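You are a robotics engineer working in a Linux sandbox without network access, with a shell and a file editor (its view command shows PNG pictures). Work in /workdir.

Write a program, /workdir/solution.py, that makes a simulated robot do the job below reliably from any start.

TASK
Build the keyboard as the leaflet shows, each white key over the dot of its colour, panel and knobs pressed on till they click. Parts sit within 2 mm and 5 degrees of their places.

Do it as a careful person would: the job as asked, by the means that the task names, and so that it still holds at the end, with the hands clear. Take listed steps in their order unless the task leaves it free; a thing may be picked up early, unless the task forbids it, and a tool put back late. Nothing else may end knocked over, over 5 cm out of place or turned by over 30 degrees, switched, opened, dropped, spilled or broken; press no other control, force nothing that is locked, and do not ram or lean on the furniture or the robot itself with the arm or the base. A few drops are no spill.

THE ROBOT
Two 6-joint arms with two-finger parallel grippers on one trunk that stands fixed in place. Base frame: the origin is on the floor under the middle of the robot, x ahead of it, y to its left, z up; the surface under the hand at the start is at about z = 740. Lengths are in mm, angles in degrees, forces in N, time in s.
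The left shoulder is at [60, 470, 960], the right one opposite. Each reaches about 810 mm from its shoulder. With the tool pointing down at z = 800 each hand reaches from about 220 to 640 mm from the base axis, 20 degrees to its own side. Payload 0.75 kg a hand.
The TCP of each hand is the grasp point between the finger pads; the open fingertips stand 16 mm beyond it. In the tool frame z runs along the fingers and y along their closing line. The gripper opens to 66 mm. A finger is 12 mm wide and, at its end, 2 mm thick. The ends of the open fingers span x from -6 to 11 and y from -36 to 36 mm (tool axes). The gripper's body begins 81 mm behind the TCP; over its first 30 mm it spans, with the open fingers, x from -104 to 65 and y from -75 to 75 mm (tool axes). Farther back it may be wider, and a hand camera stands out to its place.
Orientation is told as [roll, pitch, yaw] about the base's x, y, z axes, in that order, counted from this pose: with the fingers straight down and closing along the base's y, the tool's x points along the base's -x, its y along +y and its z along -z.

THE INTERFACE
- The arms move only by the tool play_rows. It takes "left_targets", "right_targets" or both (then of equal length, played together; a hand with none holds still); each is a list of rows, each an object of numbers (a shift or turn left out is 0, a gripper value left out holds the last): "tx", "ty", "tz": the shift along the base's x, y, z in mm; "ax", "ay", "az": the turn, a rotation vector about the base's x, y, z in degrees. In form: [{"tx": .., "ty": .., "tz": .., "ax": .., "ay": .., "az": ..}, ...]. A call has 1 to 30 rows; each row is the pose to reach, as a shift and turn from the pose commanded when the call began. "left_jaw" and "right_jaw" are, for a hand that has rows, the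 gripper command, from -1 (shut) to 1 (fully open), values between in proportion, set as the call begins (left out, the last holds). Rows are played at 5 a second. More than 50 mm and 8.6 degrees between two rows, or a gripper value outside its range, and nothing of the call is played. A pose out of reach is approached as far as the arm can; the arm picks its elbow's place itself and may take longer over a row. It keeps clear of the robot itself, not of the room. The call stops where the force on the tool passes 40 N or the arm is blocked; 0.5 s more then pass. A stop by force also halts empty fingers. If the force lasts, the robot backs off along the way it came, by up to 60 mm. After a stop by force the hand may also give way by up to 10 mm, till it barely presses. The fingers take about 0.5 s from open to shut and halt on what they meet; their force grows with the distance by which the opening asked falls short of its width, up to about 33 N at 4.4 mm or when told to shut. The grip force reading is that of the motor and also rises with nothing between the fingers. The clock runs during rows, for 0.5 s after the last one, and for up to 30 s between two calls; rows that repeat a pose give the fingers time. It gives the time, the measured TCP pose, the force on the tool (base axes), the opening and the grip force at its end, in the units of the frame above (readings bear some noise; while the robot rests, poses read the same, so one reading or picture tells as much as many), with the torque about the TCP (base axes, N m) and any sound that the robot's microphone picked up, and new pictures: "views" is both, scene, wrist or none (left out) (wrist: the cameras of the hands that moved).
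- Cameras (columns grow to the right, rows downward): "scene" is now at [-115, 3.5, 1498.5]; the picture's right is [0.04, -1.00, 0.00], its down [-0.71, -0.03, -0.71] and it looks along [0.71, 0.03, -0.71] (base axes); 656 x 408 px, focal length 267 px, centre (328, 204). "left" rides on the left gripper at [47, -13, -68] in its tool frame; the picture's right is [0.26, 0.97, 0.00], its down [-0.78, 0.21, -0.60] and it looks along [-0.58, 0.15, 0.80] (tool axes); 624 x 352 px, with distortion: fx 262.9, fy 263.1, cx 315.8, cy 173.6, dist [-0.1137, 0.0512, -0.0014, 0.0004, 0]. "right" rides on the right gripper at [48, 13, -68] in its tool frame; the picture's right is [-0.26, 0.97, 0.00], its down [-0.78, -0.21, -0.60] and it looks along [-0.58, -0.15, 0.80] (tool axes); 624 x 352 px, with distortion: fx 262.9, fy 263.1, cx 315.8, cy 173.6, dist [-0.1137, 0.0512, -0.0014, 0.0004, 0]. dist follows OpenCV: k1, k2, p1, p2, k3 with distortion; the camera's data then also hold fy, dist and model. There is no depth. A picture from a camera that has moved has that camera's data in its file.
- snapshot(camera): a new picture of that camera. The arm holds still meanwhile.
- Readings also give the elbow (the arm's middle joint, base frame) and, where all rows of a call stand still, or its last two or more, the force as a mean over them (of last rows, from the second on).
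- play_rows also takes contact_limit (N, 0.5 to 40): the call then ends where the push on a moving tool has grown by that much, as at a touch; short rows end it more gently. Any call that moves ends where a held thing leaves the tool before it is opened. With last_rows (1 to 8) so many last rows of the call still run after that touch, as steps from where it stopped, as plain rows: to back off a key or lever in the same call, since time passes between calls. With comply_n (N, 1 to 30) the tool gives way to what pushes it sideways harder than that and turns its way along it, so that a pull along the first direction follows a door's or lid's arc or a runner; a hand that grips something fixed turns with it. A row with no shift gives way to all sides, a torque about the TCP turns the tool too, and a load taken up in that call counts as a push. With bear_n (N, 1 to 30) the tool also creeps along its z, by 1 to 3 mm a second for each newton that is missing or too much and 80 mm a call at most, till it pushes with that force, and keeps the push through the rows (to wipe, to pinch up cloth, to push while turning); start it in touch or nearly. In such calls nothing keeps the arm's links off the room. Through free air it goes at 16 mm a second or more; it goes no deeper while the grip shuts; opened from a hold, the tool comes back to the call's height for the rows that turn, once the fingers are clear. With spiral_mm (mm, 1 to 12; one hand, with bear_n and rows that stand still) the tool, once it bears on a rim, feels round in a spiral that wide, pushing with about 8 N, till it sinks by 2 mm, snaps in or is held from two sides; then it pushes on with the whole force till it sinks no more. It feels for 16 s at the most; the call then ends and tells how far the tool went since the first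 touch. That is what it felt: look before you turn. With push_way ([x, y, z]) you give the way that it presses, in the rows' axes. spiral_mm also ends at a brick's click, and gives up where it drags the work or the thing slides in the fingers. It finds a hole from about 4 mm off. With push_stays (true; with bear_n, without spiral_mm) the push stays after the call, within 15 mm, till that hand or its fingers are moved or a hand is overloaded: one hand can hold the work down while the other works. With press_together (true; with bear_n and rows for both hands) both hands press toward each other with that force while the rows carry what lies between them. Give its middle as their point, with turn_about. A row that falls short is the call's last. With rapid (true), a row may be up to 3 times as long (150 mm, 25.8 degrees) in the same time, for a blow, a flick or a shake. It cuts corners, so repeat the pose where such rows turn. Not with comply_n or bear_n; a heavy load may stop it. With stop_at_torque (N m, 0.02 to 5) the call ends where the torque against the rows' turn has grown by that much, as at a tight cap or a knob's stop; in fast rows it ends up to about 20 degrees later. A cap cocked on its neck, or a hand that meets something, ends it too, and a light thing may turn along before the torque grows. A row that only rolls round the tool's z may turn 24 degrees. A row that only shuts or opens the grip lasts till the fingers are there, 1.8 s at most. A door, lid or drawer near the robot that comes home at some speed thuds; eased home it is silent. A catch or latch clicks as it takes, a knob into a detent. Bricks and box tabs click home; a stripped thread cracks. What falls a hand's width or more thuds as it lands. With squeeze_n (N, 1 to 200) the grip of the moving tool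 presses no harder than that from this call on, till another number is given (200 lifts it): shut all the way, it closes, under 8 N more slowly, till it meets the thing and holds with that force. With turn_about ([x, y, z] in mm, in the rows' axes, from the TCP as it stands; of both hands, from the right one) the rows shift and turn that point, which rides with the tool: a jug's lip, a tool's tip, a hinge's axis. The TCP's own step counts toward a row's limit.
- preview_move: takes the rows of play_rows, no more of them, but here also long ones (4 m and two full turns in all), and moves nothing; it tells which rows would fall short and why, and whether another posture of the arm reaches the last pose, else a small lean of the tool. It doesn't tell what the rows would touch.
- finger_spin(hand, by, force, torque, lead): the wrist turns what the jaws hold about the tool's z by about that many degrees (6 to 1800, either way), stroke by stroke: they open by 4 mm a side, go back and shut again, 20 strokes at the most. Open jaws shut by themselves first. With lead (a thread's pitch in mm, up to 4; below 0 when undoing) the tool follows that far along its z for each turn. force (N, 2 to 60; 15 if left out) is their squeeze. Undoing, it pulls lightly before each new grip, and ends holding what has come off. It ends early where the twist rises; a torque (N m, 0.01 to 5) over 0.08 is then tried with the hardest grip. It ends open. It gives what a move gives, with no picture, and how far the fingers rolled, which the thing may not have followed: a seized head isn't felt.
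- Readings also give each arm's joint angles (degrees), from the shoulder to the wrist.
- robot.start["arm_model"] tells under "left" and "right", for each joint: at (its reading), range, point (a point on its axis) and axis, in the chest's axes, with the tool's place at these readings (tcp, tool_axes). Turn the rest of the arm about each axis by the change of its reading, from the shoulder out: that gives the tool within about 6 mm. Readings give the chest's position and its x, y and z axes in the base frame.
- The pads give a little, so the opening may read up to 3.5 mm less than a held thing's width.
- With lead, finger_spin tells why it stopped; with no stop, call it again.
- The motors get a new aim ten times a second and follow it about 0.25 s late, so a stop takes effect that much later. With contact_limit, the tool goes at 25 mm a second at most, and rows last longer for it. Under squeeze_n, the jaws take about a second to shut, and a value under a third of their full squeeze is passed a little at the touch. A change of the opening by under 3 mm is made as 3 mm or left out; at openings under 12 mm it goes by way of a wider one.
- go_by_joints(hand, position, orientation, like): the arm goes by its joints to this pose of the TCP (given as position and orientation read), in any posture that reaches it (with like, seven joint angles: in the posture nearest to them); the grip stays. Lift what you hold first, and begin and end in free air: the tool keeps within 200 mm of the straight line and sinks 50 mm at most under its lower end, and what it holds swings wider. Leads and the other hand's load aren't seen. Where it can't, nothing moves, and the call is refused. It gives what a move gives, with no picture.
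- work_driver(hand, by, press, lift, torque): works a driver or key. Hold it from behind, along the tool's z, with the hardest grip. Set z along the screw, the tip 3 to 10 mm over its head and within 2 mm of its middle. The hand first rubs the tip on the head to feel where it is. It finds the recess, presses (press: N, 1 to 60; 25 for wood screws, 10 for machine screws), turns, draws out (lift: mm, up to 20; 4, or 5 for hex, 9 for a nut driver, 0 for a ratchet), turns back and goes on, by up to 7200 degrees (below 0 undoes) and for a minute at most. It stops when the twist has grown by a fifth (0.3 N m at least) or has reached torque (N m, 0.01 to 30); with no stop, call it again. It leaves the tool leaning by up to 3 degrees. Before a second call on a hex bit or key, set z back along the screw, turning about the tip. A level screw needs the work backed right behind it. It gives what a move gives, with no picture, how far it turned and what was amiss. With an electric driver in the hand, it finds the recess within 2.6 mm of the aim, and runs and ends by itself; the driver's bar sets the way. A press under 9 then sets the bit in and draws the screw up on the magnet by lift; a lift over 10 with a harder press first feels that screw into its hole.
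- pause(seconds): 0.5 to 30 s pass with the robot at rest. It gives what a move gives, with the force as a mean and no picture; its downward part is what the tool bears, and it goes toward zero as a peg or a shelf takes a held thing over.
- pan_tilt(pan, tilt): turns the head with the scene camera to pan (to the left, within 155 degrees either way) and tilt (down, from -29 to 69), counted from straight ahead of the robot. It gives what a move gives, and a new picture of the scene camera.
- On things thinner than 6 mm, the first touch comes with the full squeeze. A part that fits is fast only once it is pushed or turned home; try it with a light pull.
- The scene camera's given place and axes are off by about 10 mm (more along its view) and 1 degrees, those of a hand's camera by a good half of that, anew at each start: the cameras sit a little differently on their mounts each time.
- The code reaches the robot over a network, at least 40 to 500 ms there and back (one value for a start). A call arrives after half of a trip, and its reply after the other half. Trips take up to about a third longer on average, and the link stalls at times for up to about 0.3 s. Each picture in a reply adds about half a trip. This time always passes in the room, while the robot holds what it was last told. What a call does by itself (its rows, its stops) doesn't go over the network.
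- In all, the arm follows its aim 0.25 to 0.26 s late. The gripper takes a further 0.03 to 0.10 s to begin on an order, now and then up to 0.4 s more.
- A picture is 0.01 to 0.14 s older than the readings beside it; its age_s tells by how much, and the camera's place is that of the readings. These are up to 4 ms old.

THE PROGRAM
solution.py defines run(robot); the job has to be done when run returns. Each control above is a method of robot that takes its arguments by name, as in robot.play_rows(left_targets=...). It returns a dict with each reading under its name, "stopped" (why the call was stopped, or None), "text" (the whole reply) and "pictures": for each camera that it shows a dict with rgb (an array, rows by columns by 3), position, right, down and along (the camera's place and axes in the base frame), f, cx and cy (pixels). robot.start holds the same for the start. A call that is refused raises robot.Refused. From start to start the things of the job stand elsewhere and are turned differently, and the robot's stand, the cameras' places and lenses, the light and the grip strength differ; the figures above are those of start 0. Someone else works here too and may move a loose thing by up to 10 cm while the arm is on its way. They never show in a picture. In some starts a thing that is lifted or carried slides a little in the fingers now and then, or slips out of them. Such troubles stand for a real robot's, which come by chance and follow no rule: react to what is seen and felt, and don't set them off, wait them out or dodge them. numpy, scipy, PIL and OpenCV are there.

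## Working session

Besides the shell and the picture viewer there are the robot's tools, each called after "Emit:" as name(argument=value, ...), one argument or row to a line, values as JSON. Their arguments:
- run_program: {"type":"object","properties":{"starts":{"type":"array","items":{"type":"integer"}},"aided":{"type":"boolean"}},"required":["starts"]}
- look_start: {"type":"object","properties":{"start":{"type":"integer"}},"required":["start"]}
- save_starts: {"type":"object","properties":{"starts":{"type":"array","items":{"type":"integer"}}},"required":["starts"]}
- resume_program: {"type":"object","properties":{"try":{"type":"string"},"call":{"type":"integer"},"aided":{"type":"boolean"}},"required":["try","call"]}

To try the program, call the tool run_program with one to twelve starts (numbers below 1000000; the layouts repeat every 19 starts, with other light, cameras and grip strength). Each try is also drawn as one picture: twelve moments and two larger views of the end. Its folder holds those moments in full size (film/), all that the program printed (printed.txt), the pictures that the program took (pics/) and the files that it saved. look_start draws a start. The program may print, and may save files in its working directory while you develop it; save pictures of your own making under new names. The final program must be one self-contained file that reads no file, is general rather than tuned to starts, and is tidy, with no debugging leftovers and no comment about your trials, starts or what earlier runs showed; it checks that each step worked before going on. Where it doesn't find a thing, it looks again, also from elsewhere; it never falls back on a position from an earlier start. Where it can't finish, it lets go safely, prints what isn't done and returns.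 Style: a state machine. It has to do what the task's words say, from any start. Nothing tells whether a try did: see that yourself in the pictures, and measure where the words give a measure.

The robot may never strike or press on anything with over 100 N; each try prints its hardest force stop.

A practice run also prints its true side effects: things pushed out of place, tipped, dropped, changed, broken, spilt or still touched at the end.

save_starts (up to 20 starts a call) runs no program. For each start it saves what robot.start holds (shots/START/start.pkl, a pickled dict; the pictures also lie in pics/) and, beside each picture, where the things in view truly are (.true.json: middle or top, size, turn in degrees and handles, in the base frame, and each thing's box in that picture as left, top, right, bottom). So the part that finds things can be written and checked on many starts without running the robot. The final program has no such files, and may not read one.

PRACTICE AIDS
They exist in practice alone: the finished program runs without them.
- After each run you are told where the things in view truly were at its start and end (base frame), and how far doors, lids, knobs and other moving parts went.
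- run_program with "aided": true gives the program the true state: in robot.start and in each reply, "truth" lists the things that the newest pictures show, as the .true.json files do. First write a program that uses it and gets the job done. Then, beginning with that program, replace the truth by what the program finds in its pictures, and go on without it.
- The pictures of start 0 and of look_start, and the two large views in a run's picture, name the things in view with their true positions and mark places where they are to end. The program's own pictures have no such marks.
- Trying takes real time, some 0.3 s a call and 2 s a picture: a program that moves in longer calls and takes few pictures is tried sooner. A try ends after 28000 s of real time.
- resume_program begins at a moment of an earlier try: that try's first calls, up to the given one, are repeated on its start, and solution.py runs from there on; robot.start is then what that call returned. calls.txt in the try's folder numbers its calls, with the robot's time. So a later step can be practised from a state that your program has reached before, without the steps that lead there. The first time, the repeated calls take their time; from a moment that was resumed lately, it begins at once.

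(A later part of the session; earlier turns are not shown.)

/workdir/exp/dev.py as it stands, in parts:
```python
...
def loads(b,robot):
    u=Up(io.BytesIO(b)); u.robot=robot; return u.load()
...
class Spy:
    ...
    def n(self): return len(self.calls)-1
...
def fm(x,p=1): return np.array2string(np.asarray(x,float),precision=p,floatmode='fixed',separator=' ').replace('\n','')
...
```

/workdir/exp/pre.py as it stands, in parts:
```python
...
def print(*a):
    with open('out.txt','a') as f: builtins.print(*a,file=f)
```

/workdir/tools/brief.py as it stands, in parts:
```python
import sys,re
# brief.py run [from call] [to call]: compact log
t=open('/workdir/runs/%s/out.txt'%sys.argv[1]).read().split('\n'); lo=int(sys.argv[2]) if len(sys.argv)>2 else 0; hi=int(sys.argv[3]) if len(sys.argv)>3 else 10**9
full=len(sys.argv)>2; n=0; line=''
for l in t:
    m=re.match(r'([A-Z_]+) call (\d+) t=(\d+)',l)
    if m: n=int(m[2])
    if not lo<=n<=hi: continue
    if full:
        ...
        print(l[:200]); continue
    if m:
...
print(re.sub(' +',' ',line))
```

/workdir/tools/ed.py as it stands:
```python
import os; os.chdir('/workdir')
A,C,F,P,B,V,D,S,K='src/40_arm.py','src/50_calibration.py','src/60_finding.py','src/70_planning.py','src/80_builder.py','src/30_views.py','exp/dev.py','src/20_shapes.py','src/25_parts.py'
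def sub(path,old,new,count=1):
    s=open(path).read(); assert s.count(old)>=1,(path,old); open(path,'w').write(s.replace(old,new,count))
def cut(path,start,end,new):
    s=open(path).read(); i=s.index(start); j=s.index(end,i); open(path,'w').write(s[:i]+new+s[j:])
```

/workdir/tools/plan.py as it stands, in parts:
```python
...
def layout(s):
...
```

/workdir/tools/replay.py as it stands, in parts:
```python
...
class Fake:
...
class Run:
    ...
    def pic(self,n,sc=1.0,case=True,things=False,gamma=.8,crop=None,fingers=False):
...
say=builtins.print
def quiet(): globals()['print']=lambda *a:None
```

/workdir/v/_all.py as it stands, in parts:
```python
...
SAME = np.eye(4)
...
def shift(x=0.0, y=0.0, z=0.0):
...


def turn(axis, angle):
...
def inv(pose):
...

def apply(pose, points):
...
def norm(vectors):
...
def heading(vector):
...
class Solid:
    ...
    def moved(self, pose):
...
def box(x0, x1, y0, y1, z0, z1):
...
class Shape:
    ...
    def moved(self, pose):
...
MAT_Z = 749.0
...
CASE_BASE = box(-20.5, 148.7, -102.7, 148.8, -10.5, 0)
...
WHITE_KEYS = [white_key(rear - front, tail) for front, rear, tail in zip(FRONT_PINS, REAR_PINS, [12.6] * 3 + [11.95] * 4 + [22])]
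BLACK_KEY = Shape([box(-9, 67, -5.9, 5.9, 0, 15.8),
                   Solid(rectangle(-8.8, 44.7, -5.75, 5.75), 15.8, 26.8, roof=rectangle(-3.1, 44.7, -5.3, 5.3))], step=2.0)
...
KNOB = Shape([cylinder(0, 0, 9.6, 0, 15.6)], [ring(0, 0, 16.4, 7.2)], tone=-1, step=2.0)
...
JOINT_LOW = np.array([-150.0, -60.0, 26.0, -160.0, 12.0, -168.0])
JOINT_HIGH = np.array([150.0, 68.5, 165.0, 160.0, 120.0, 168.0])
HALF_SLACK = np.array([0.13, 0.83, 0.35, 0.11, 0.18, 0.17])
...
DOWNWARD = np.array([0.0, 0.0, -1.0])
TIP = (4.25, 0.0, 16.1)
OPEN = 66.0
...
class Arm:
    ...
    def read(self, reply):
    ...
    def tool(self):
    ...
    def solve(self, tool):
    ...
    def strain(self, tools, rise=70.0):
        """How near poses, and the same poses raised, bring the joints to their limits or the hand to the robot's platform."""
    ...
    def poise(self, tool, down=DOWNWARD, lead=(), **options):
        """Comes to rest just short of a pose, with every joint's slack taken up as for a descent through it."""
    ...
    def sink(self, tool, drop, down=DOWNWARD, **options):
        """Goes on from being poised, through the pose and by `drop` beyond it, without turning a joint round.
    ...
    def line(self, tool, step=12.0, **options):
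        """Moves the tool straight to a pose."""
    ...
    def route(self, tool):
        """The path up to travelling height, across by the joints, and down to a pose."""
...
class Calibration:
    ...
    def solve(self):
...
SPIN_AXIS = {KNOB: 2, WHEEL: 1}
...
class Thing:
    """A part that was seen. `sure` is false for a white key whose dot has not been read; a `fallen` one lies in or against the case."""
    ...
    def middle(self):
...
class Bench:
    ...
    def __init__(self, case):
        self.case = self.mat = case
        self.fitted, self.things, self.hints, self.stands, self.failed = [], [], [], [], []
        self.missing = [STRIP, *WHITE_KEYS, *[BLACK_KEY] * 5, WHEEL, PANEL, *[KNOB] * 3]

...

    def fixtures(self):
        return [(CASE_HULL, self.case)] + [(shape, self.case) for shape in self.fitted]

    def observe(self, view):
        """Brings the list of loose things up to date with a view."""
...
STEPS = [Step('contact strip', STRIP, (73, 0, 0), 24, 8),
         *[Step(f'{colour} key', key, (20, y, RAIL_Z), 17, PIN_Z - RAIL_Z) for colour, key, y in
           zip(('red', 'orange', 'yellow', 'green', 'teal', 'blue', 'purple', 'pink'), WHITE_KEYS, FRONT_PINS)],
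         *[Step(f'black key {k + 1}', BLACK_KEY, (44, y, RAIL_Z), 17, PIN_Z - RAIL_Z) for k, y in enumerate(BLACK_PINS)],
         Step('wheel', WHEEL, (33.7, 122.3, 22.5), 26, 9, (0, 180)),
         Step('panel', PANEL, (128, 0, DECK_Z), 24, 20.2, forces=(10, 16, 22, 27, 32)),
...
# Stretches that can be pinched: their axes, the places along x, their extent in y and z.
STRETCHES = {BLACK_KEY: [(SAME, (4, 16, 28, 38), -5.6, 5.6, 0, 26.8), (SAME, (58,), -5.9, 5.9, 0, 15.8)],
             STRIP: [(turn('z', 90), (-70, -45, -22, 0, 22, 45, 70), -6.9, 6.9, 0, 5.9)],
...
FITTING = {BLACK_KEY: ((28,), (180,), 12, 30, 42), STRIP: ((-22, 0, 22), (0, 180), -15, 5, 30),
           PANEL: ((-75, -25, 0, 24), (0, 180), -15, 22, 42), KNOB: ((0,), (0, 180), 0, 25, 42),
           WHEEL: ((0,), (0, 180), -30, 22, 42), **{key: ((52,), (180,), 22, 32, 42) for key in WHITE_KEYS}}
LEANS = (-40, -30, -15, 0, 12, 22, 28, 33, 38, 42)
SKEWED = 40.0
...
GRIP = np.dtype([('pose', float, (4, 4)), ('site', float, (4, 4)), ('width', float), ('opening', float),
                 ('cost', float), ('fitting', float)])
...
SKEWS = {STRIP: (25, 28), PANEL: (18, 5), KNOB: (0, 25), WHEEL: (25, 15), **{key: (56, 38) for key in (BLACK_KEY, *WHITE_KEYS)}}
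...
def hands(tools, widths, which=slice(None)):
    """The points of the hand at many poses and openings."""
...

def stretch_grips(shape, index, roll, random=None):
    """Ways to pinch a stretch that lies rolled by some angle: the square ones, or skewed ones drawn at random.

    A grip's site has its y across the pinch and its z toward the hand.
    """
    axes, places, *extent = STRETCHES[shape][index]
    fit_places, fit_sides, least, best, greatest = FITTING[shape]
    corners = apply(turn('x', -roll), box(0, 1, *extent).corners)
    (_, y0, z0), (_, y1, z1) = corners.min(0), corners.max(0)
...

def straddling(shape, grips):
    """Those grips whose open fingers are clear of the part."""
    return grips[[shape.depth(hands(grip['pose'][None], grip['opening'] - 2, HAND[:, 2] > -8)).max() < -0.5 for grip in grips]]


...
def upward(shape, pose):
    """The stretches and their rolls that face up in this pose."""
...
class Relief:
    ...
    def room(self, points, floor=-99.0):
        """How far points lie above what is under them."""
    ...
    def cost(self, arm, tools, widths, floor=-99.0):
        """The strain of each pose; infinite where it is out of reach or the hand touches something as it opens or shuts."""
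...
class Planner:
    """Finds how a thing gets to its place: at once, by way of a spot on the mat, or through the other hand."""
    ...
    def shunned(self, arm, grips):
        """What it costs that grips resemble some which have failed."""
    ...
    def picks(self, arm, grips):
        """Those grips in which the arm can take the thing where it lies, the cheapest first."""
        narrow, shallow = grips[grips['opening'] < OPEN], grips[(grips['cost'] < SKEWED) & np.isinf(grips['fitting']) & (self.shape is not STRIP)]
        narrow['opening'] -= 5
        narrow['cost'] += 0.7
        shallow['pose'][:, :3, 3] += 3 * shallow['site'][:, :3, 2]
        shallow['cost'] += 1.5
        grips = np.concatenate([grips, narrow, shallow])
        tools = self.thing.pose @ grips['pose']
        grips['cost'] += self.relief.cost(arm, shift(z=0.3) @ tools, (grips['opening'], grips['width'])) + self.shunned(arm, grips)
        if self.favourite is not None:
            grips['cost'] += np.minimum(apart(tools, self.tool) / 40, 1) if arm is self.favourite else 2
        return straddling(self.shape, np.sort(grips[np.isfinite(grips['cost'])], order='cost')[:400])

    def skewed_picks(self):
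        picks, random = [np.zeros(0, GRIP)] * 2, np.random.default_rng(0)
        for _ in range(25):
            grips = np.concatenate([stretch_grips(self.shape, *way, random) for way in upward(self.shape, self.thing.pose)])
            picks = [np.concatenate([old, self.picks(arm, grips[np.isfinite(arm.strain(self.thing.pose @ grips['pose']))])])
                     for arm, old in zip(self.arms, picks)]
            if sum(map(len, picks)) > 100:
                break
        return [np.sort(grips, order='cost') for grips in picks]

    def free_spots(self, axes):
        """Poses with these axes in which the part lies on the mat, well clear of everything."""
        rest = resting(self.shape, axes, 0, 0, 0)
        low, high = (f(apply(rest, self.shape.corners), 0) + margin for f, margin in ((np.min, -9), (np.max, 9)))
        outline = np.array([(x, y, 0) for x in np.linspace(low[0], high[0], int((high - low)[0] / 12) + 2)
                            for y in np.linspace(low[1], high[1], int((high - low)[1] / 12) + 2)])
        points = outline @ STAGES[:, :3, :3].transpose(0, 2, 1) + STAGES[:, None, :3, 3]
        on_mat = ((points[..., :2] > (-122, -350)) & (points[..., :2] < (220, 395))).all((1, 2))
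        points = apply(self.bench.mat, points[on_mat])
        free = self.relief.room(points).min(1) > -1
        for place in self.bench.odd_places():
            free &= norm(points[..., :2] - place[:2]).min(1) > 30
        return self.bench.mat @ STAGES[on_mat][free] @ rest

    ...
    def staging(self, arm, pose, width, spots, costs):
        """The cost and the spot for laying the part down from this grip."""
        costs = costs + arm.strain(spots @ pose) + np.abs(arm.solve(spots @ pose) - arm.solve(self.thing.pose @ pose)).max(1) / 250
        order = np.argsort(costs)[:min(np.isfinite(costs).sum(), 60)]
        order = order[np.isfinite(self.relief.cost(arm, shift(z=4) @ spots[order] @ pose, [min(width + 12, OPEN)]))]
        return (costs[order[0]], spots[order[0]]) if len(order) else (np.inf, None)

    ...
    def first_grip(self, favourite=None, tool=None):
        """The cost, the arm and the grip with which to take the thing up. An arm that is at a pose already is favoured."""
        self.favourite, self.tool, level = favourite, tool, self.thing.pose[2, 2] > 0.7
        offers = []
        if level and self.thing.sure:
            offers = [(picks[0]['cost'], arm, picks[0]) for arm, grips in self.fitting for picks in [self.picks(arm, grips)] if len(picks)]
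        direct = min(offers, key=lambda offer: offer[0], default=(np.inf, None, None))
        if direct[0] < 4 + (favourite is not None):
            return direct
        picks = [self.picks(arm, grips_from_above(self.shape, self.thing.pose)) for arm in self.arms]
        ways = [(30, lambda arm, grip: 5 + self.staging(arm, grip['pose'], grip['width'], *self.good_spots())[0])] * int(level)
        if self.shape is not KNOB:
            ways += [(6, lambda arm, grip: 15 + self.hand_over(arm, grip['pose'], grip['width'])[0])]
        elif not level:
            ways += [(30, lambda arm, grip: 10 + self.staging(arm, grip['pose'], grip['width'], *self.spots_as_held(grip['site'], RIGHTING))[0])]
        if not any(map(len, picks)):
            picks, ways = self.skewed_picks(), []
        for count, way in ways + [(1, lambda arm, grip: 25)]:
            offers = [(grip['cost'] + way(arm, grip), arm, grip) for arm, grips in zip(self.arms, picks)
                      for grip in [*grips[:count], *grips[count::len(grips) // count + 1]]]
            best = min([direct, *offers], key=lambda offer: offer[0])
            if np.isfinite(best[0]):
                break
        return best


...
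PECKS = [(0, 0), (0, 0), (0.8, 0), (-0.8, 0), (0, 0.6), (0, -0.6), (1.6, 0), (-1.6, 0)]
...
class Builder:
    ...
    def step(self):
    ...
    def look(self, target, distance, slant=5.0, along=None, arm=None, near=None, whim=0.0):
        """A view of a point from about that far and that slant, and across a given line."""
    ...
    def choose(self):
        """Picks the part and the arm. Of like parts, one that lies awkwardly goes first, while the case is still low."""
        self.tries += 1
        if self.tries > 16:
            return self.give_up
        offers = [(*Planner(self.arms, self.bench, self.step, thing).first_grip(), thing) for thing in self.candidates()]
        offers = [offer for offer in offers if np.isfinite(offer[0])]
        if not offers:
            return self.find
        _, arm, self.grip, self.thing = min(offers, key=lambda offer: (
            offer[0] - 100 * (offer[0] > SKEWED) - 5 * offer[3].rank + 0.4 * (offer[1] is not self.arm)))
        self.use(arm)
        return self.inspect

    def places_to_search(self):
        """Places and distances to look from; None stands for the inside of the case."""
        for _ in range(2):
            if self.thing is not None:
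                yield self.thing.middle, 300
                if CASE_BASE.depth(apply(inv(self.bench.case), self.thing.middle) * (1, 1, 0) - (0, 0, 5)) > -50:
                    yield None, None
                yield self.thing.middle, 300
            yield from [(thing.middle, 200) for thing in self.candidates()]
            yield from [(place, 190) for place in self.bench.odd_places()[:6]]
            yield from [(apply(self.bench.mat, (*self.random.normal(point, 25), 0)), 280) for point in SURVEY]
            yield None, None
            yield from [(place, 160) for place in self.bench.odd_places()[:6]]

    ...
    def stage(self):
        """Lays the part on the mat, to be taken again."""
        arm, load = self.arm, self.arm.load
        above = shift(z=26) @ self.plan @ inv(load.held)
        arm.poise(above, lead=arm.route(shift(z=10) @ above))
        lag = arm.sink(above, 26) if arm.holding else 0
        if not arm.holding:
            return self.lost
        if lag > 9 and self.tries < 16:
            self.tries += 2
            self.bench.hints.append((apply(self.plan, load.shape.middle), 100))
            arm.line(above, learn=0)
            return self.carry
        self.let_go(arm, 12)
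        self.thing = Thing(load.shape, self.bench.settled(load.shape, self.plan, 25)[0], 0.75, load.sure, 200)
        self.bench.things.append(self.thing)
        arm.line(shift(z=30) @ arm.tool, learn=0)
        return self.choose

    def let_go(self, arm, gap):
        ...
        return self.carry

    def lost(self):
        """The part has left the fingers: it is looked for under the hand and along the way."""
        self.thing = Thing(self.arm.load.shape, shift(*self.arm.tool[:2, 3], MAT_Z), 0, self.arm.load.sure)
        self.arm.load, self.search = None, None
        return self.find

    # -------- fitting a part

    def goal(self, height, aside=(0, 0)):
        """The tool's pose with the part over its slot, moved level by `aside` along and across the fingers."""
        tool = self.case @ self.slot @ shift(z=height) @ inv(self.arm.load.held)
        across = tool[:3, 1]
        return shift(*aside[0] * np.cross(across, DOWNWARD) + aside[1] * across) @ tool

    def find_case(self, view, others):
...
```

```bash
cd /workdir; python3 - <<'E'
import sys; sys.path.insert(0,'tools')
from ed import *
sub(A,"JOINT_HIGH = np.array([150.0, 68.5,","JOINT_HIGH = np.array([150.0, 68.8,")
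sub(P,"STRETCHES = {BLACK_KEY: [(SAME, (4, 16, 28, 38), -5.6, 5.6, 0, 26.8), (SAME, (58,), -5.9, 5.9, 0, 15.8)],",
"""LENGTHWISE = (shift(20) @ turn('z', 90), (0,), -24.7, 24.7, 15.8, 26.8)
STRETCHES = {BLACK_KEY: [(SAME, (4, 16, 28, 38), -5.6, 5.6, 0, 26.8), (SAME, (58,), -5.9, 5.9, 0, 15.8), LENGTHWISE],""")
cut(P,"def stretch_grips(","def straddling(",'''def stretch_grips(shape, index, roll, traits=None):
    """Ways to pinch a stretch that lies rolled by some angle: the square ones, or skewed ones with given traits.

    Traits are the place, the camera's side, the lean, the turns about the upright and the stretch, and the depth's loss.
    A grip's site has its y across the pinch and its z toward the hand.
    """
    axes, places, *extent = stretch = STRETCHES[shape][index]
    fit_places, fit_sides, least, best, greatest = FITTING[shape]
    corners = apply(turn('x', -roll), box(0, 1, *extent).corners)
    (_, y0, z0), (_, y1, z1) = corners.min(0), corners.max(0)
    full, skewed = 15.5 if shape is KNOB and z1 - z0 > 19 else min(9.5, z1 - z0 - 0.6), traits is not None
    if not skewed:
        traits = np.array(list(itertools.product(places, (0, 180), LEANS, [0], [0], [0])), float)
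    x, side, lean, yaw, tilt, loss = traits.T
    fitting = np.isin(x, fit_places) & np.isin(side, fit_sides) & (least <= lean) & (lean <= greatest) & (roll == 0) & (not skewed)
    depth = np.where(fitting & (shape in WHITE_KEYS), 5.8 if shape is WHITE_KEYS[-1] else 6.5, np.minimum(full - loss, z1 - z0 - 0.6))
    grips = np.zeros(len(x), GRIP)
    site, pose = np.tile(SAME, (2, len(x), 1, 1))
    site[:, 0, 3], site[:, 1, 3], site[:, 2, 3] = x, (y0 + y1) / 2, z1 - depth / 2
    pose[:, :3, :3] = Rotation.from_euler('XZY', np.c_[tilt, yaw + side // 180 * 180, lean + 180], degrees=True).as_matrix()
    pose[:, 2, 3] = 4.85 * np.abs(pose[:, 2, 0]) - depth / 2
    grips['site'] = axes @ turn('x', roll) @ site
    grips['pose'] = grips['site'] @ pose @ shift(*np.negative(TIP))
    grips['width'] = y1 - y0
    slant = 14 * np.abs(pose[:, 0, 1]) + 6 * np.abs(pose[:, 2, 1])
    grips['opening'] = np.minimum((y1 - y0 + slant) / np.abs(pose[:, 1, 1]) + 13, OPEN)
    off_balance = np.abs(x - apply(inv(axes), shape.middle)[0] + 8 * (shape in WHITE_KEYS) + 4 * (shape is BLACK_KEY)) / 45
    missed = (full - depth + (y1 - y0) / 2 * np.abs(np.tan(np.radians(tilt)))).clip(0)
    risk = missed / 2 + np.abs(yaw) / 9 + (z1 - z0) / (y1 - y0) * (missed / 2 + np.abs(tilt) / 12)
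    grips['cost'] = off_balance + np.abs(lean - 12) / 70 + (SKEWED + risk if skewed else 1.7 * (stretch is LENGTHWISE))
    grips['fitting'] = np.where(fitting, off_balance + np.abs(lean - best) / 30, np.inf)
    return grips


''')
cut(P,"    def skewed_picks(self):","    def free_spots(",'''    def skewed_picks(self, arm):
        """Grips for a thing that is out of reach for square ones, drawn at random and bred."""
        shape, random, found = self.shape, np.random.default_rng(0), []
        for index, roll in upward(shape, self.thing.pose):
            places, beyond = STRETCHES[shape][index][1], 4 * (shape not in SPIN_AXIS)
            yaw, tilt = (20, 15) if STRETCHES[shape][index] is LENGTHWISE else SKEWS[shape]
            low, high = np.array([(places[0] - beyond, 0, -60, -yaw, -tilt, -3), (places[-1] + beyond, 359, 60, yaw, tilt, 5.5)])
            traits = random.uniform(low, high, (60000, 6))
            for spread in (0.1, 0.06, 0.03, 0.02, 0.01):
                grips = stretch_grips(shape, index, roll, traits)
                costs = grips['cost'] + arm.strain(self.thing.pose @ grips['pose'])
                near = np.flatnonzero(np.isfinite(costs))[:4000]
                costs = grips['cost'][near] + self.shunned(arm, grips[near]) + self.relief.cost(
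                    arm, self.thing.pose @ grips['pose'][near], (grips['opening'][near] - 5, grips['width'][near]))
                best = near[np.argsort(costs)[:min(np.isfinite(costs).sum(), 25)]]
                young = traits[best].repeat(60, 0) + random.normal(size=(60 * len(best), 6)) * (high - low) * spread * (1, 0, 1, 1, 1, 2)
                traits = np.r_[traits[best], young.clip(low, high)]
                found.append(grips[best])
                if not len(best):
                    break
        return self.picks(arm, np.concatenate(found))

''')
sub(P,"            picks, ways = self.skewed_picks(), []","            picks, ways = [self.skewed_picks(arm) for arm in self.arms], []")
sub(P,"narrow, shallow = grips[grips['opening'] < OPEN], ","narrow, shallow = grips[grips['opening'] > grips['width'] + 12.5], ")
E
cat > tools/far2.py <<'E'
exec(open('plan.py').read().split("if __name__")[0])
for s in map(int,sys.argv[1].split(',')):
    B=layout(s); t=max((t for t in B.things if t.shape is BLACK_KEY and abs(t.middle[1])<150),key=lambda t:t.middle[0])
    B.things=[x for x in B.things if x.shape not in WHITE_KEYS]; B.fitted=[st.shape.moved(st.slots[0]) for st in STEPS[:9]]
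    t0=time.time(); p=Planner(arms,B,STEPS[9],t); print(s,t.middle,p.first_grip()[0],round(time.time()-t0,1))
    for a in arms:
        G=p.skewed_picks(a)
        for w in np.unique(G['width']):
            g=G[G['width']==w][0]; Q=inv(g['site'])@g['pose']; T=t.pose@g['pose']
            print('   ',a.side,w,'cost %.1f'%g['cost'],'site',g['site'][:3,3],np.round(Rotation.from_matrix(Q[:3,:3]).as_euler('XZY',degrees=True)),'open %.0f'%g['opening'],'room %.1f'%p.relief.room(hands(T[None],g['opening'])).min(),np.round(a.solve(T)))
E
cd tools; python3 far2.py 11,3,1,4
```

```text
11 [620. -10. 762.] 71.65986770162115 1.1
    right 11.2 cost 65.2 site [ 1.83  0.   23.25] [-151.   47.   56.] open 48 room 0.8 [ 32.  68.  37.  29.  46. 163.]
    right 49.4 cost 46.7 site [20.   -3.5  22.44] [172. -13. -38.] open 66 room 1.2 [ 42.  69.  36. -19.  39.  42.]
3 [629.  21. 762.] 71.84546952636447 1.1
    left 11.2 cost 56.5 site [42.    0.   21.99] [150. -28. -24.] open 40 room 2.1 [ 31.  69.  39.  39.  37. -93.]
    left 11.8 cost 54.4 site [61.07  0.   11.46] [160. -50. -29.] open 48 room 1.0 [ 30.  68.  42.  37.  33. -70.]
    left 49.4 cost 46.8 site [20.   -2.61 24.16] [-174.   -3.  -41.] open 64 room 0.3 [40. 68. 37. -5. 34. 16.]
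1 [635. -22. 762.] 70.55903044204047 1.1
    left 11.2 cost 56.0 site [ 0.94  0.   23.6 ] [ -8.  29. 135.] open 30 room 0.3 [38. 69. 36.  7. 34.  1.]
    right 11.8 cost 58.5 site [61.93  0.   13.31] [-147.   17.  -16.] open 37 room -0.2 [ 33.  69.  38.  18.  36. -81.]
    right 49.4 cost 45.6 site [20.   -3.42 23.05] [  7.  -4. 138.] open 64 room 0.8 [ 41.  68.  38. -15.  34.  31.]
4 [ 632. -146.  762.] 67.79045404178355 1.2
    right 11.2 cost 44.2 site [39.35  0.   21.69] [180. -28.  37.] open 33 room 3.4 [  39.   65.   43.  -38.   57. -104.]
    right 11.8 cost 44.2 site [56.25  0.   10.27] [-164.   -3.   15.] open 28 room -0.1 [ 31.  67.  37. -14.  57. -96.]
    right 49.4 cost 42.8 site [20.    2.84 21.6 ] [  2. -13. 158.] open 66 room 0.2 [30. 62. 42.  2. 54.  1.]
```

```bash
cd /workdir; grep -c "^LOST" runs/01[5-9]*/out.txt runs/020*/out.txt runs/021*/out.txt | grep -v ":0"; grep -h "^stopped" runs/*/out.txt | sort | uniq -c; for s in 122 126 132; do python3 tools/brief.py 021_start$s | cut -c1-420; done
```

```text
runs/017_start0/out.txt:1
runs/019_start100/out.txt:1
runs/019_start104/out.txt:1
runs/019_start108/out.txt:1
runs/019_start97/out.txt:1
runs/021_start117/out.txt:5
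runs/021_start120/out.txt:3
runs/021_start122/out.txt:5
runs/021_start125/out.txt:4
runs/021_start126/out.txt:3
runs/021_start132/out.txt:1
     46 stopped: out of reach
      1 stopped: stopped in row 1 (left hand): the force on the tool passed its limit at 40 N (the readings are from after the stop); the commanded pose is now the measured one
      1 stopped: stopped in row 1 (right hand): the arm was blocked; the commanded pose is now the measured one
      1 stopped: stopped in row 1 (right hand): the force on the tool passed its limit at 40 N (the readings are from after the stop); the commanded pose is now the measured one
      1 stopped: stopped in row 1 (right hand): the held thing left the tool; the commanded pose is now the measured one
      1 stopped: stopped in row 12 (right hand): the held thing left the tool; the commanded pose is now the measured one
      1 stopped: stopped in row 3 (right hand): the force on the tool passed its limit at 40 N (the readings are from after the stop); the commanded pose is now the measured one
      1 stopped: stopped in row 4 (left hand): the held thing left the tool; the commanded pose is now the measured one
      4 stopped: stopped in row 5 (right hand): the arm was blocked; the commanded pose is now the measured one
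      1 stopped: stopped in row 5 (right hand): the held thing left the tool; the commanded pose is now the measured one
      1 stopped: stopped in row 6 (left hand): the held thing left the tool; the commanded pose is now the measured one
      3 stopped: stopped in row 6 (right hand): the arm was blocked; the commanded pose is now the measured one
      2 stopped: stopped in row 6 (right hand): the force on the tool passed its limit at 40 N (the readings are from after the stop); the commanded pose is now the measured one
      1 stopped: stopped in row 6 (right hand): the held thing left the tool; the commanded pose is now the measured one
      2 stopped: stopped in row 7 (right hand): the arm was blocked; the commanded pose is now the measured one
      1 stopped: stopped in row 7 (right hand): the held thing left the tool; the commanded pose is now the measured one
 CALIBRATE@0 SURVEY@24
46 t=197 red key: c i pL  DROP@56 LOST@58 FIND@58 c i pL  a k(1.3,6.7) r ch(0.5,0.2)(0.5,0.2) DONE@77
77 t=280 orange key: c i pR  DROP@86 LOST@88 FIND@88 RUMMAGE@89(125.3,31.1) c i pR  HAND_OVER@100 <107 stopped in row 1 (right hand): the held thing left the tool; th> [stopped: stopped in row 1 (right hand): the held thing left the tool; the commanded pose i] BACK_OFF@107  LOST@108 FIND@108 c i pR  a k(2.3,11.6) k(0.7,9.2)(0.7,1.3) r ch(0.4,-0.2)(0.4,-0.2) DONE@131
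131 t=434 panel: c i pL  DROP@140 LOST@142 FIND@142 RUMMAGE@143(60.1,0.7) c i pR <156 stopped in row 5 (right hand): the held thing left the tool; th> [stopped: stopped in row 5 (right hand): the held thing left the tool; the commanded pose i] BACK_OFF@156 LOST@156 FIND@156 RUMMAGE@157(56.0,0.8) c i pR  a k(0.8,15.7)(1.8,8.2) r PRESS@176 <182 heard: snap> ch(0.5,1.6)(0.5,1.6) DONE@185
185 t=589 knob 1: c i pR  a k(1.7,10.9) k(0.5,10.3) k(1.2,10.3) k(1.1,10.3) k(0.2,6.4)(0.0,1.3) r PRESS@216 <222 heard: snap> ch(0.3,-1.7)(0.3,-1.7) DONE@225
225 t=671 knob 2: c i pR  a k(0.5,7.3)(0.4,3.3) r PRESS@239 <246 heard: snap> ch(0.3,-2.6)(0.3,-2.6) DONE@249
249 t=721 knob 3: c i pR STAGE@257 c i pL STAGE@271 <272 left hand out of reach, approached as far as the arm can: row 2> [stopped: out of reach] BACK_OFF@272 STAGE@273 <274 left hand out of reach, approached as far as the arm can: row 8> [stopped: out of reach] BACK_OFF@274 STAGE@275 <276 left hand out of reach, approached as far as the arm can: row 8> [stopped: out of reach] BACK_OFF@276 STAGE@277 <278 left hand ou
 CALIBRATE@0 SURVEY@24
45 t=183 green key: c i pR  DROP@54 LOST@56 FIND@56 c i pR  a k(1.6,9.9)(1.9,9.5) k(1.3,7.2)(1.3,1.4) r ch(0.4,-0.0)(0.4,-0.0) DONE@78
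78 t=274 black key 1: c i pR  DROP@88 LOST@90 FIND@90 c i pL  a k(1.1,8.3)(1.2,2.9) r ch(0.7,-1.5)(0.7,-1.5) DONE@107
107 t=359 knob 1: c i pR  a k(0.7,9.9) k(1.6,9.7) k(1.0,5.4)(1.1,0.9) r PRESS@132 <138 heard: snap> ch(0.2,-0.7)(0.2,-0.7) DONE@141
141 t=436 knob 2: c i pR  DROP@149 LOST@151 FIND@151 c i c i c i pR  STAGE@163 c i pR  STAGE@175 c i pR  a k(0.9,10.0) k(2.5,11.2) k(3.5,10.8) k(0.5,7.2)(0.7,2.4) r PRESS@208 <214 heard: snap> ch(0.3,-0.9)(0.3,-0.9) DONE@217
217 t=633 knob 3: c FIND@217 RUMMAGE@236(124.2,-33.4)(124.2,-33.4) c i pR  STAGE@248 c i pR  STAGE@260 c i pR  STAGE@272 c i pR  a k(1.5,9.7)(2.4,8.5) k(1.7,8.3)(1.5,0.0) r PRESS@299 <305 heard: snap> ch(0.5,-0.2)(0.5,-0.2) DONE@308
308 t=920 : FINISH@308 END@309
 CALIBRATE@0 SURVEY@24
46 t=193 yellow key: c i <48 left hand out of reach, approached as far as the arm can: row 18> [stopped: out of reach] BACK_OFF@48 c i pL  HAND_OVER@57  STAGE@68 c i pR  a k(0.5,7.6)(0.5,2.7) r ch(0.4,-0.3)(0.4,-0.3) DONE@91
91 t=329 pink key: c i pR  DROP@99 LOST@101 FIND@101 RUMMAGE@102(172.5,20.4) c i pR  a k(2.7,13.3) k(0.4,10.2) r ch(0.5,-0.0)(0.5,-0.0) DONE@124
124 t=413 knob 1: c i pR c i c i pR  a k(1.9,11.8) k(3.1,11.9) k(2.6,11.7) k(0.7,5.2)(0.8,2.3) r PRESS@161 <166 heard: snap> ch(0.3,-0.4)(0.3,-0.4) DONE@169
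169 t=516 knob 2: c i pR  a k(1.1,11.0) k(0.6,7.0)(0.6,1.8) r PRESS@189 <195 heard: snap> ch(0.2,-1.3)(0.2,-1.3) DONE@198
198 t=579 knob 3: c i pR STAGE@206 c i pR STAGE@218 <221 right hand out of reach, approached as far as the arm can: row > [stopped: out of reach] BACK_OFF@221 STAGE@222 <223 right hand out of reach, approached as far as the arm can: row > [stopped: out of reach] BACK_OFF@223 STAGE@224 <225 right hand out of reach, approached as far as the arm can: row > [stopped: out of reach] BACK_OFF@225 STAGE@226 <227 right hand ogrep: runs/020*/out.txt: No such file or directory
```

```bash
cd /workdir; python3 - <<'E'
import sys; sys.path.insert(0,'tools')
from ed import *
cut(B,"    def lost(self):","    # -------- fitting a part",'''    def lost(self):
        """The part has left the fingers: it is looked for under the hand, then in the case if that is near."""
        load, known = self.arm.load, len(self.bench.things)
        self.thing = Thing(load.shape, shift(*self.arm.tool[:2, 3], MAT_Z), 0, load.sure)
        self.arm.load, self.search = None, None
        self.bench.observe(self.look(self.thing.middle, 300, 15))
        return self.rummage if len(self.bench.things) <= known and self.bench.by_case(self.thing.middle) else self.choose

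''')
sub(B,"""                if CASE_BASE.depth(apply(inv(self.bench.case), self.thing.middle) * (1, 1, 0) - (0, 0, 5)) > -50:
""","""                if self.bench.by_case(self.thing.middle):
""")
sub(F,"    def fixtures(self):","""    def by_case(self, point):
        return CASE_BASE.depth(apply(inv(self.case), point) * (1, 1, 0) - (0, 0, 5)) > -50

    def fixtures(self):""")
sub(B,"offer[0] - 100 * (offer[0] > SKEWED) - 5","offer[0] - 100 * (offer[0] > SKEWED) - 200 * offer[3].fallen - 5")
sub(B,'Of like parts, one that lies awkwardly goes first, while the case is still low.','Of like parts, one that has fallen or lies awkwardly goes first.')
# staging spots that failed are shunned
sub(F,"self.fitted, self.things, self.hints, self.stands, self.failed = [], [], [], [], []","self.fitted, self.things, self.hints, self.stands, self.failed, self.bad_spots = [], [], [], [], [], []")
sub(P,"        order = np.argsort(costs)[:min(np.isfinite(costs).sum(), 60)]","""        costs += sum(6 * np.exp(-norm(spots[:, :3, 3] - place) / 70) for place in self.bench.bad_spots)
        order = np.argsort(costs)[:min(np.isfinite(costs).sum(), 60)]""")
cut(B,"        above = shift(z=26) @ self.plan","        self.let_go(arm, 12)\n        self.thing","""        above = shift(z=26) @ self.plan @ inv(load.held)
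        self.bench.bad_spots.append(self.plan[:3, 3])
        arm.poise(above, lead=arm.route(shift(z=10) @ above))
        lag = arm.sink(above, 26) if arm.holding else 0
        if not arm.holding:
            return self.lost
        if lag > 9 and self.tries < 16:
            self.tries += 2
            arm.line(above, learn=0)
            return self.carry
        self.bench.bad_spots.pop()
""")
sub(B,'"""Lays the part on the mat, to be taken again."""','"""Lays the part on the mat, to be taken again. The spot counts as a bad one till that has worked."""')
E
cat tools/mkdrop.py; python3 - <<'E'
import re,glob
rows=[]
for d in sorted(glob.glob('/workdir/runs/019_*')+glob.glob('/workdir/runs/021_*')):
    t=open(d+'/out.txt').read()
    for blk in re.split(r'\n(?=APPROACH)',t)[1:]:
        if 'knob' not in blk.split('\n')[0]: continue
        blk=re.split(r'\n(?=RELEASE|CARRY|LOST)',blk)[0]
        print(d[-12:],blk.split('\n')[0].split()[2],blk.split('\n')[0].split()[5], ' | '.join(' '.join('(%s)'%' '.join('%.1f'%float(x) for x in m.split()[:5]) for m in re.findall(r'seating.*\[(.*)\]',p)[:1]) for p in blk.split('PECK')[1:]))
E
```

```text
"""mkdrop.py: writes exp/drop.py from CONFIG {start: (wanted steps or None, steps to drop)}"""
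import pickle,sys
def make(CONFIG,extra=''):
    keys={}
    for s in CONFIG:
        st=pickle.load(open(f'/workdir/shots/{s}/start.pkl','rb')); keys[tuple(st['right_position'][:2])+tuple(st['left_position'][:2])]=(s,*CONFIG[s])
    open('/workdir/exp/drop.py','w').write('''
CONFIG=%r
DROPS=[]; RNG=[None]
def setup(robot):
    k=np.r_[robot.start['right_position'][:2],robot.start['left_position'][:2]]
    key=min(CONFIG,key=lambda c:norm(k-c)); b=Builder(robot)
    if norm(k-key)>2: return b
    s,want,drops=CONFIG[key]; DROPS[:]=drops; RNG[0]=np.random.default_rng(s)
    if want: b.steps=[x for x in STEPS if any(w in x.name for w in want)]
    return b
_approach=Builder.approach
def approach(self):
    hit=[d for d in DROPS if d in self.step.name]
    if not hit: return _approach(self)
    DROPS.remove(hit[0]); arm,r=self.arm,RNG[0]; self.case=self.bench.case; self.clicks=sum(a.clicks for a in self.arms)
    for _ in range(200):
        mid=apply(self.case,(r.uniform(0,135),r.uniform(-95,135),r.uniform(65,90))); P=self.case@self.slot
        P=shift(*mid)@turn('z',r.normal()*30)@turn('x',r.normal()*10)@turn('y',r.normal()*8)@frame((0,0,0),P[:3,:3])@shift(*-self.step.shape.middle)
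        tool=P@inv(arm.load.held)
        if np.isfinite(Relief(self.bench).cost(arm,(shift(z=-10)@tool)[None],[OPEN]))[0]: break
    arm.travel(tool); print('DROP call',SPY[0].n,'t=0',fm(untwist(inv(self.case)@P),0)); arm.grip(OPEN,4); arm.grip(0,3)
    return self.lost
Builder.approach=approach
_give_up=Builder.give_up
def give_up(self):
    if self.bench is None or len(self.steps)<2: return _give_up(self)
    _give_up(self); self.steps.pop(0); return self.next_step
Builder.give_up=give_up
'''%keys+extra)
019_start101 472 right (1.5 2.6 11.2 0.3 -0.2) | (2.3 2.8 11.3 0.4 -0.9) | (2.4 2.5 11.2 0.4 -0.5) | (-0.6 -0.4 7.8 0.2 0.1)
019_start101 516 right (0.9 -0.4 9.3 -0.5 -0.2)
019_start103 457 right (0.5 -0.4 10.1 0.4 -0.4) | (-0.8 0.6 10.0 0.0 -0.3) | (-0.1 3.1 10.4 0.6 -0.3) | (-0.7 -0.4 6.1 -0.2 0.2)
019_start103 493 right (2.3 2.1 10.1 0.5 -0.3) | (1.7 1.4 10.2 0.4 -0.3) | (1.2 2.6 10.2 0.2 -0.1) | (-0.4 0.3 9.5 -0.1 -0.2)
019_start104 561 right (-0.6 0.1 8.3 -0.2 0.3)
019_start104 586 right (0.8 0.3 10.2 -3.4 1.7) | (0.1 -0.6 7.0 0.1 0.0)
019_start104 649 right (-0.9 -0.8 8.2 0.1 0.1)
019_start108 545 right (-0.9 -0.1 5.9 -0.3 0.3)
019_start108 568 right (2.8 2.0 10.4 0.4 -0.6) | (-0.5 1.0 9.4 0.1 -0.3)
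019_start108 595 right (-0.6 0.3 6.7 -0.8 0.5)
/019_start96 440 right (0.1 0.7 9.4 -0.2 -0.0)
/019_start96 467 right (-0.3 -0.4 6.9 0.5 0.1)
/019_start96 491 right (0.4 0.4 8.9 0.3 -0.0)
/019_start97 479 right (-0.3 -0.2 7.5 -0.0 0.1)
/019_start97 503 right (-0.1 1.7 10.0 0.0 -0.3) | (-0.7 0.5 9.7 0.1 -0.2)
/019_start97 532 right (0.9 2.2 9.6 0.2 -0.1)
021_start117 599 right (0.2 0.5 10.4 0.2 -0.4) | (0.5 1.5 10.2 0.5 -0.1) | (-0.1 0.9 3.9 -0.4 0.2)
021_start117 643 right (0.6 -0.1 11.2 0.0 -0.6) | (0.8 1.4 11.2 0.1 -0.5) | (1.4 1.3 11.4 0.3 -0.5) | (-0.9 0.9 10.4 0.1 -0.5) | (0.6 -0.7 11.1 -0.2 -0.3) | (0.1 0.5 10.3 -0.5 -0.5) | (2.5 0.8 10.9 0.2 -0.5) | (-0.4 0.3 6.1 -0.2 0.1)
021_start117 744 right (0.5 0.4 9.6 0.5 -0.4) | (-0.9 0.0 6.1 -0.1 0.5)
021_start120 186 right (-0.5 -0.5 10.1 -0.0 0.2) | (-2.0 -1.2 10.3 -0.3 0.6) | (-2.5 -0.9 11.2 -0.1 0.4) | (0.8 -0.0 6.5 -0.1 -0.3)
021_start122 192 right (0.6 1.6 10.9 0.4 -0.1) | (0.3 0.5 10.3 0.1 -0.3) | (0.0 1.2 10.3 0.0 -0.1) | (0.1 1.1 10.3 0.3 -0.5) | (-0.2 -0.2 6.4 -0.0 0.3)
021_start122 232 right (-0.4 -0.1 7.3 0.1 -0.1)
021_start125 583 right (-0.9 -0.1 6.8 0.2 0.0)
021_start125 607 right (0.3 1.3 9.6 -0.1 -0.2) | (0.2 0.3 8.3 -0.2 0.2) | (0.1 -0.5 8.0 -0.0 -0.2) | (0.3 -1.2 7.8 -0.1 -0.1) | (1.3 0.2 7.6 -0.3 -0.0) | (-0.6 0.9 7.5 0.1 -0.3)
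021_start125 657 right (1.8 0.2 10.6 0.3 -0.5) | (-0.7 0.7 6.0 0.0 0.2)
021_start126 116 right (0.2 0.8 9.9 0.3 -0.3) | (0.3 1.6 9.7 0.3 -0.1) | (0.0 1.0 5.4 -0.0 -0.1)
021_start126 189 right (-0.1 0.9 10.0 -0.0 -0.3) | (1.6 2.1 11.2 0.2 -0.3) | (1.8 3.1 10.8 0.6 -0.5) | (0.2 0.5 7.2 0.3 -0.1)
021_start126 286 right (0.9 -1.2 9.7 -0.0 -0.2) | (1.6 0.6 8.3 0.1 -0.2)
021_start132 142 right (-0.9 -1.8 11.8 -0.6 0.5) | (-1.2 -3.0 11.9 -1.0 0.2) | (-1.5 -2.3 11.7 -0.4 0.1) | (0.5 0.5 5.2 0.0 -0.1)
021_start132 177 right (-0.2 1.2 11.0 0.5 -0.3) | (-0.5 0.5 7.0 0.2 0.3)
```

```bash
cd /workdir/tools; cat > pecks.py <<'E'
from replay import *
import re
quiet()
want=sys.argv[1]
for d in sys.argv[2:]:
    R=Run(d); S=R.states
    for i,(nme,n,blob) in enumerate(S[:-1]):
        if nme!='peck': continue
        b=loads(blob,Spy(Fake(R,0)))
        if want not in b.step.name or b.pecks>=8: continue
        a=b.arm; goal=b.goal(0); across=goal[:3,1]; along=np.cross(across,DOWNWARD); M=np.array([along,across,(0,0,1)])
        nxt=S[i+1]; b2=loads(nxt[2],Spy(Fake(R,0)))
        ks=list(range(n+1,nxt[1]+1)); pic=[k for k in ks if R.calls[k][2]['pictures']]
        if not pic: continue
        k=pic[0]; mid=apply(a.load.held,(0,0,0)); P=[]
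        for j in (k-2,k-1,k):
            a.read(R.calls[j][2]); P.append(M@(apply(a.tool,mid)-apply(goal,mid)))
        new=M@(apply(b2.goal(0),mid)-apply(goal,mid)) if b2.arm.load is not None else np.zeros(3)
        say(d[-8:],n,a.side[0],b.pecks,'OK ' if nxt[0]=='release' else '-- ','aim',PECKS[b.pecks],'poised',fm(P[0]),'sunk',fm(P[1]),'end',fm(P[2]),'newgoal',fm(new),'lean %.0f head %.0f'%(np.degrees(np.arccos(-goal[2,2])),heading(along)),'q',fm(a.joints[[1,2,4]],0))
E
python3 pecks.py knob 021_start117 021_start120 021_start122 021_start125 021_start126 021_start132 | sed 's/  */ /g;s/\[ /[/g'
```

```text
start117 600 r 0 -- aim (0, 0) poised [0.6 3.1 22.5] sunk [0.5 0.0 10.4] end [0.8 -0.0 10.4] newgoal [0.2 0.0 0.0] lean 33 head 60 q [54. 54. 43.]
start117 604 r 1 -- aim (0, 0) poised [1.1 2.4 24.4] sunk [1.1 -0.3 10.3] end [1.7 -0.4 10.0] newgoal [0.2 0.0 -0.2] lean 33 head 60 q [54. 53. 43.]
start117 608 r 2 OK aim (0.8, 0) poised [0.9 3.4 25.7] sunk [0.6 -0.7 4.7] end [0.6 -0.6 4.3] newgoal [-0.1 -0.0 0.4] lean 33 head 60 q [55. 53. 44.]
start117 644 r 0 -- aim (0, 0) poised [1.7 -1.6 24.2] sunk [0.5 0.1 11.2] end [0.8 -0.4 11.1] newgoal [0.0 -0.3 -0.1] lean 41 head -15 q [55. 56. 57.]
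start117 648 r 1 -- aim (0, 0) poised [-0.3 0.7 21.4] sunk [0.6 -1.4 11.5] end [0.7 -1.5 11.5] newgoal [0.1 0.0 0.3] lean 41 head -15 q [55. 56. 57.]
start117 652 r 2 -- aim (0.8, 0) poised [5.0 0.6 24.5] sunk [1.0 -1.4 11.2] end [1.2 -1.6 11.1] newgoal [0.0 -0.0 -0.3] lean 41 head -15 q [55. 55. 57.]
start117 656 r 3 -- aim (-0.8, 0) poised [0.6 -1.2 23.6] sunk [-0.9 -0.6 10.5] end [-0.8 -0.7 10.5] newgoal [0.2 -0.0 0.1] lean 41 head -15 q [55. 56. 57.]
start117 660 r 4 -- aim (0, 0.6) poised [1.8 0.5 23.8] sunk [0.4 1.1 11.3] end [0.8 0.6 11.2] newgoal [-0.1 0.0 0.1] lean 41 head -15 q [55. 56. 57.]
start117 664 r 5 -- aim (0, -0.6) poised [2.4 -0.3 25.9] sunk [-0.6 -0.7 10.5] end [-0.2 -1.0 10.3] newgoal [-0.4 -0.4 0.1] lean 41 head -15 q [55. 55. 58.]
start117 668 r 6 -- aim (1.6, 0) poised [2.6 -1.6 22.0] sunk [2.2 -0.7 11.0] end [2.6 -1.2 10.9] newgoal [0.2 0.3 0.0] lean 41 head -15 q [55. 55. 57.]
start117 672 r 7 OK aim (-1.6, 0) poised [-0.4 -1.3 25.2] sunk [-0.6 -0.4 7.3] end [-0.6 -0.3 6.9] newgoal [-0.1 0.1 0.4] lean 41 head -15 q [55. 56. 57.]
start117 745 r 0 -- aim (0, 0) poised [-1.3 0.4 21.3] sunk [0.2 0.4 10.0] end [0.3 0.5 8.8] newgoal [-0.1 0.4 -0.8] lean 28 head 90 q [52. 57. 63.]
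start117 750 r 1 OK aim (0, 0) poised [-2.1 2.1 23.4] sunk [-0.0 -1.4 7.0] end [0.0 -1.4 6.5] newgoal [0.2 -0.2 0.4] lean 28 head 90 q [52. 56. 64.]
start120 188 r 0 -- aim (0, 0) poised [1.5 0.5 22.5] sunk [0.5 -0.3 10.2] end [0.8 -0.4 10.1] newgoal [0.2 0.1 0.1] lean 21 head 1 q [49. 60. 58.]
start120 192 r 1 -- aim (0, 0) poised [1.2 -1.0 23.3] sunk [1.3 -0.3 10.5] end [2.1 -1.2 10.5] newgoal [-0.0 0.1 0.2] lean 21 head 1 q [49. 60. 58.]
start120 196 r 2 -- aim (0.8, 0) poised [3.0 -0.8 24.9] sunk [1.9 -0.4 10.4] end [2.6 -1.1 10.0] newgoal [0.0 -0.2 -1.1] lean 21 head 1 q [49. 59. 58.]
start120 200 r 3 OK aim (-0.8, 0) poised [1.3 -0.7 23.6] sunk [-0.7 -0.1 7.7] end [-0.7 -0.1 7.3] newgoal [-0.0 -0.0 1.1] lean 21 head 1 q [49. 60. 58.]
start122 193 r 0 -- aim (0, 0) poised [-0.1 3.7 24.1] sunk [1.3 -0.1 10.8] end [1.7 -0.1 10.9] newgoal [-0.1 0.2 0.0] lean 33 head 61 q [56. 49. 48.]
start122 197 r 1 -- aim (0, 0) poised [1.2 4.1 25.4] sunk [0.3 -0.0 10.9] end [0.5 0.0 10.6] newgoal [-0.1 -0.0 0.3] lean 33 head 61 q [56. 50. 48.]
start122 201 r 2 -- aim (0.8, 0) poised [1.9 1.7 24.3] sunk [1.1 -0.6 10.2] end [1.6 -0.5 10.1] newgoal [0.5 0.0 -0.2] lean 33 head 61 q [57. 49. 49.]
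start122 205 r 3 -- aim (-0.8, 0) poised [-0.6 3.8 22.5] sunk [0.7 -0.4 11.8] end [0.5 -0.5 10.3] newgoal [-0.6 -0.0 -0.0] lean 33 head 61 q [56. 50. 47.]
start122 209 r 4 OK aim (0, 0.6) poised [1.8 2.1 27.5] sunk [0.2 -0.1 7.0] end [0.2 -0.0 6.6] newgoal [0.1 0.3 0.1] lean 33 head 61 q [57. 49. 48.]
start122 233 r 0 OK aim (0, 0) poised [3.4 4.6 25.5] sunk [-0.4 -0.3 8.7] end [-0.3 -0.5 7.4] newgoal [-0.2 -0.2 -0.3] lean 28 head 76 q [53. 55. 56.]
start125 584 r 0 OK aim (0, 0) poised [2.9 3.1 26.7] sunk [-0.2 -1.0 9.5] end [-0.6 -0.7 7.1] newgoal [-0.0 0.1 0.5] lean 33 head 61 q [55. 52. 44.]
start125 608 r 0 -- aim (0, 0) poised [1.4 2.4 22.7] sunk [1.0 -0.2 9.8] end [1.4 -0.2 9.7] newgoal [0.2 0.5 1.8] lean 28 head 61 q [50. 61. 46.]
start125 614 r 1 -- aim (0, 0) poised [2.3 1.7 22.1] sunk [0.2 0.0 8.8] end [0.5 0.0 8.8] newgoal [0.3 0.1 0.7] lean 33 head 61 q [47. 68. 38.]
start125 619 r 2 -- aim (0.8, 0) poised [1.7 1.1 24.1] sunk [-0.0 0.4 9.0] end [-0.4 0.4 8.3] newgoal [0.1 0.3 0.3] lean 33 head 61 q [47. 69. 37.]
start125 624 r 3 -- aim (-0.8, 0) poised [0.5 4.0 25.0] sunk [-1.2 0.2 8.1] end [-0.8 0.4 8.0] newgoal [0.2 -0.0 0.3] lean 34 head 61 q [47. 69. 37.]
start125 629 r 4 -- aim (0, 0.6) poised [1.0 3.6 20.7] sunk [0.8 0.7 7.5] end [0.9 0.7 7.3] newgoal [-0.0 -0.1 0.1] lean 34 head 61 q [47. 68. 37.]
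start125 635 r 5 OK aim (0, -0.6) poised [1.7 1.7 21.3] sunk [-0.2 -0.6 11.1] end [0.4 -1.2 7.4] newgoal [0.3 0.0 0.1] lean 34 head 61 q [46. 70. 36.]
start125 658 r 0 -- aim (0, 0) poised [0.1 3.6 25.8] sunk [0.2 1.5 10.4] end [1.4 1.6 10.1] newgoal [0.3 0.1 -0.4] lean 28 head 61 q [43. 73. 42.]
start125 662 r 1 OK aim (0, 0) poised [0.6 3.0 26.2] sunk [0.2 -0.9 6.4] end [0.1 -1.1 6.1] newgoal [-0.1 -0.1 0.3] lean 28 head 61 q [44. 73. 42.]
start126 117 r 0 -- aim (0, 0) poised [-0.4 4.4 22.4] sunk [1.0 0.1 11.3] end [1.0 -0.1 10.0] newgoal [0.2 0.1 0.1] lean 33 head 60 q [56. 50. 45.]
start126 122 r 1 -- aim (0, 0) poised [2.1 1.5 28.3] sunk [0.7 -0.6 10.2] end [1.4 -0.3 9.9] newgoal [-0.2 0.2 0.2] lean 33 head 60 q [57. 49. 46.]
start126 126 r 2 OK aim (0.8, 0) poised [-1.0 3.5 20.8] sunk [1.4 -0.4 10.2] end [0.5 -0.7 5.4] newgoal [-0.2 0.1 0.0] lean 33 head 60 q [57. 50. 45.]
start126 190 r 0 -- aim (0, 0) poised [0.4 4.4 24.0] sunk [1.0 -0.1 10.3] end [1.0 0.0 10.3] newgoal [0.2 0.3 0.3] lean 28 head 75 q [54. 52. 57.]
start126 194 r 1 -- aim (0, 0) poised [-2.2 2.3 21.6] sunk [1.4 0.4 10.6] end [2.3 0.9 10.5] newgoal [-0.1 -0.1 -0.8] lean 28 head 75 q [55. 51. 57.]
start126 198 r 2 -- aim (0.8, 0) poised [2.2 2.7 24.6] sunk [2.3 0.2 11.2] end [3.5 0.9 11.0] newgoal [0.1 -0.0 0.2] lean 28 head 75 q [55. 51. 56.]
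start126 202 r 3 OK aim (-0.8, 0) poised [-1.5 3.3 22.7] sunk [0.3 0.1 11.0] end [0.2 -0.0 7.4] newgoal [-0.3 -0.3 0.3] lean 28 head 75 q [54. 52. 56.]
start126 287 r 0 -- aim (0, 0) poised [1.3 0.3 24.9] sunk [0.3 1.5 9.7] end [0.9 1.1 9.6] newgoal [0.0 -0.1 0.1] lean 29 head 0 q [44. 72. 45.]
start126 293 r 1 OK aim (0, 0) poised [2.5 2.7 24.9] sunk [0.5 -0.5 9.1] end [1.1 -0.6 8.6] newgoal [-0.6 0.0 0.1] lean 29 head 0 q [45. 71. 45.]
start132 143 r 0 -- aim (0, 0) poised [1.6 -2.1 25.7] sunk [0.8 1.1 11.5] end [2.3 0.6 11.4] newgoal [0.2 0.2 -0.3] lean 33 head 30 q [54. 55. 42.]
start132 147 r 1 -- aim (0, 0) poised [1.6 2.4 22.1] sunk [2.1 0.8 12.0] end [3.3 0.3 11.9] newgoal [0.0 0.0 0.1] lean 33 head 30 q [54. 55. 42.]
start132 151 r 2 -- aim (0.8, 0) poised [2.5 0.8 25.3] sunk [2.7 0.9 11.7] end [2.7 0.8 11.7] newgoal [0.1 -0.0 -0.0] lean 33 head 30 q [54. 54. 43.]
start132 155 r 3 OK aim (-0.8, 0) poised [2.0 2.9 24.5] sunk [-0.7 -0.1 11.1] end [-1.0 -0.4 5.3] newgoal [-0.2 -0.1 0.1] lean 33 head 30 q [54. 55. 42.]
start132 178 r 0 -- aim (0, 0) poised [2.3 2.6 24.4] sunk [1.1 -1.0 11.2] end [1.2 -0.5 10.9] newgoal [0.1 0.0 -0.1] lean 28 head 75 q [50. 61. 50.]
start132 182 r 1 OK aim (0, 0) poised [1.0 4.0 23.6] sunk [0.3 -0.6 8.6] end [0.3 -0.5 7.1] newgoal [-0.1 0.3 0.3] lean 28 head 75 q [50. 60. 50.]
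```

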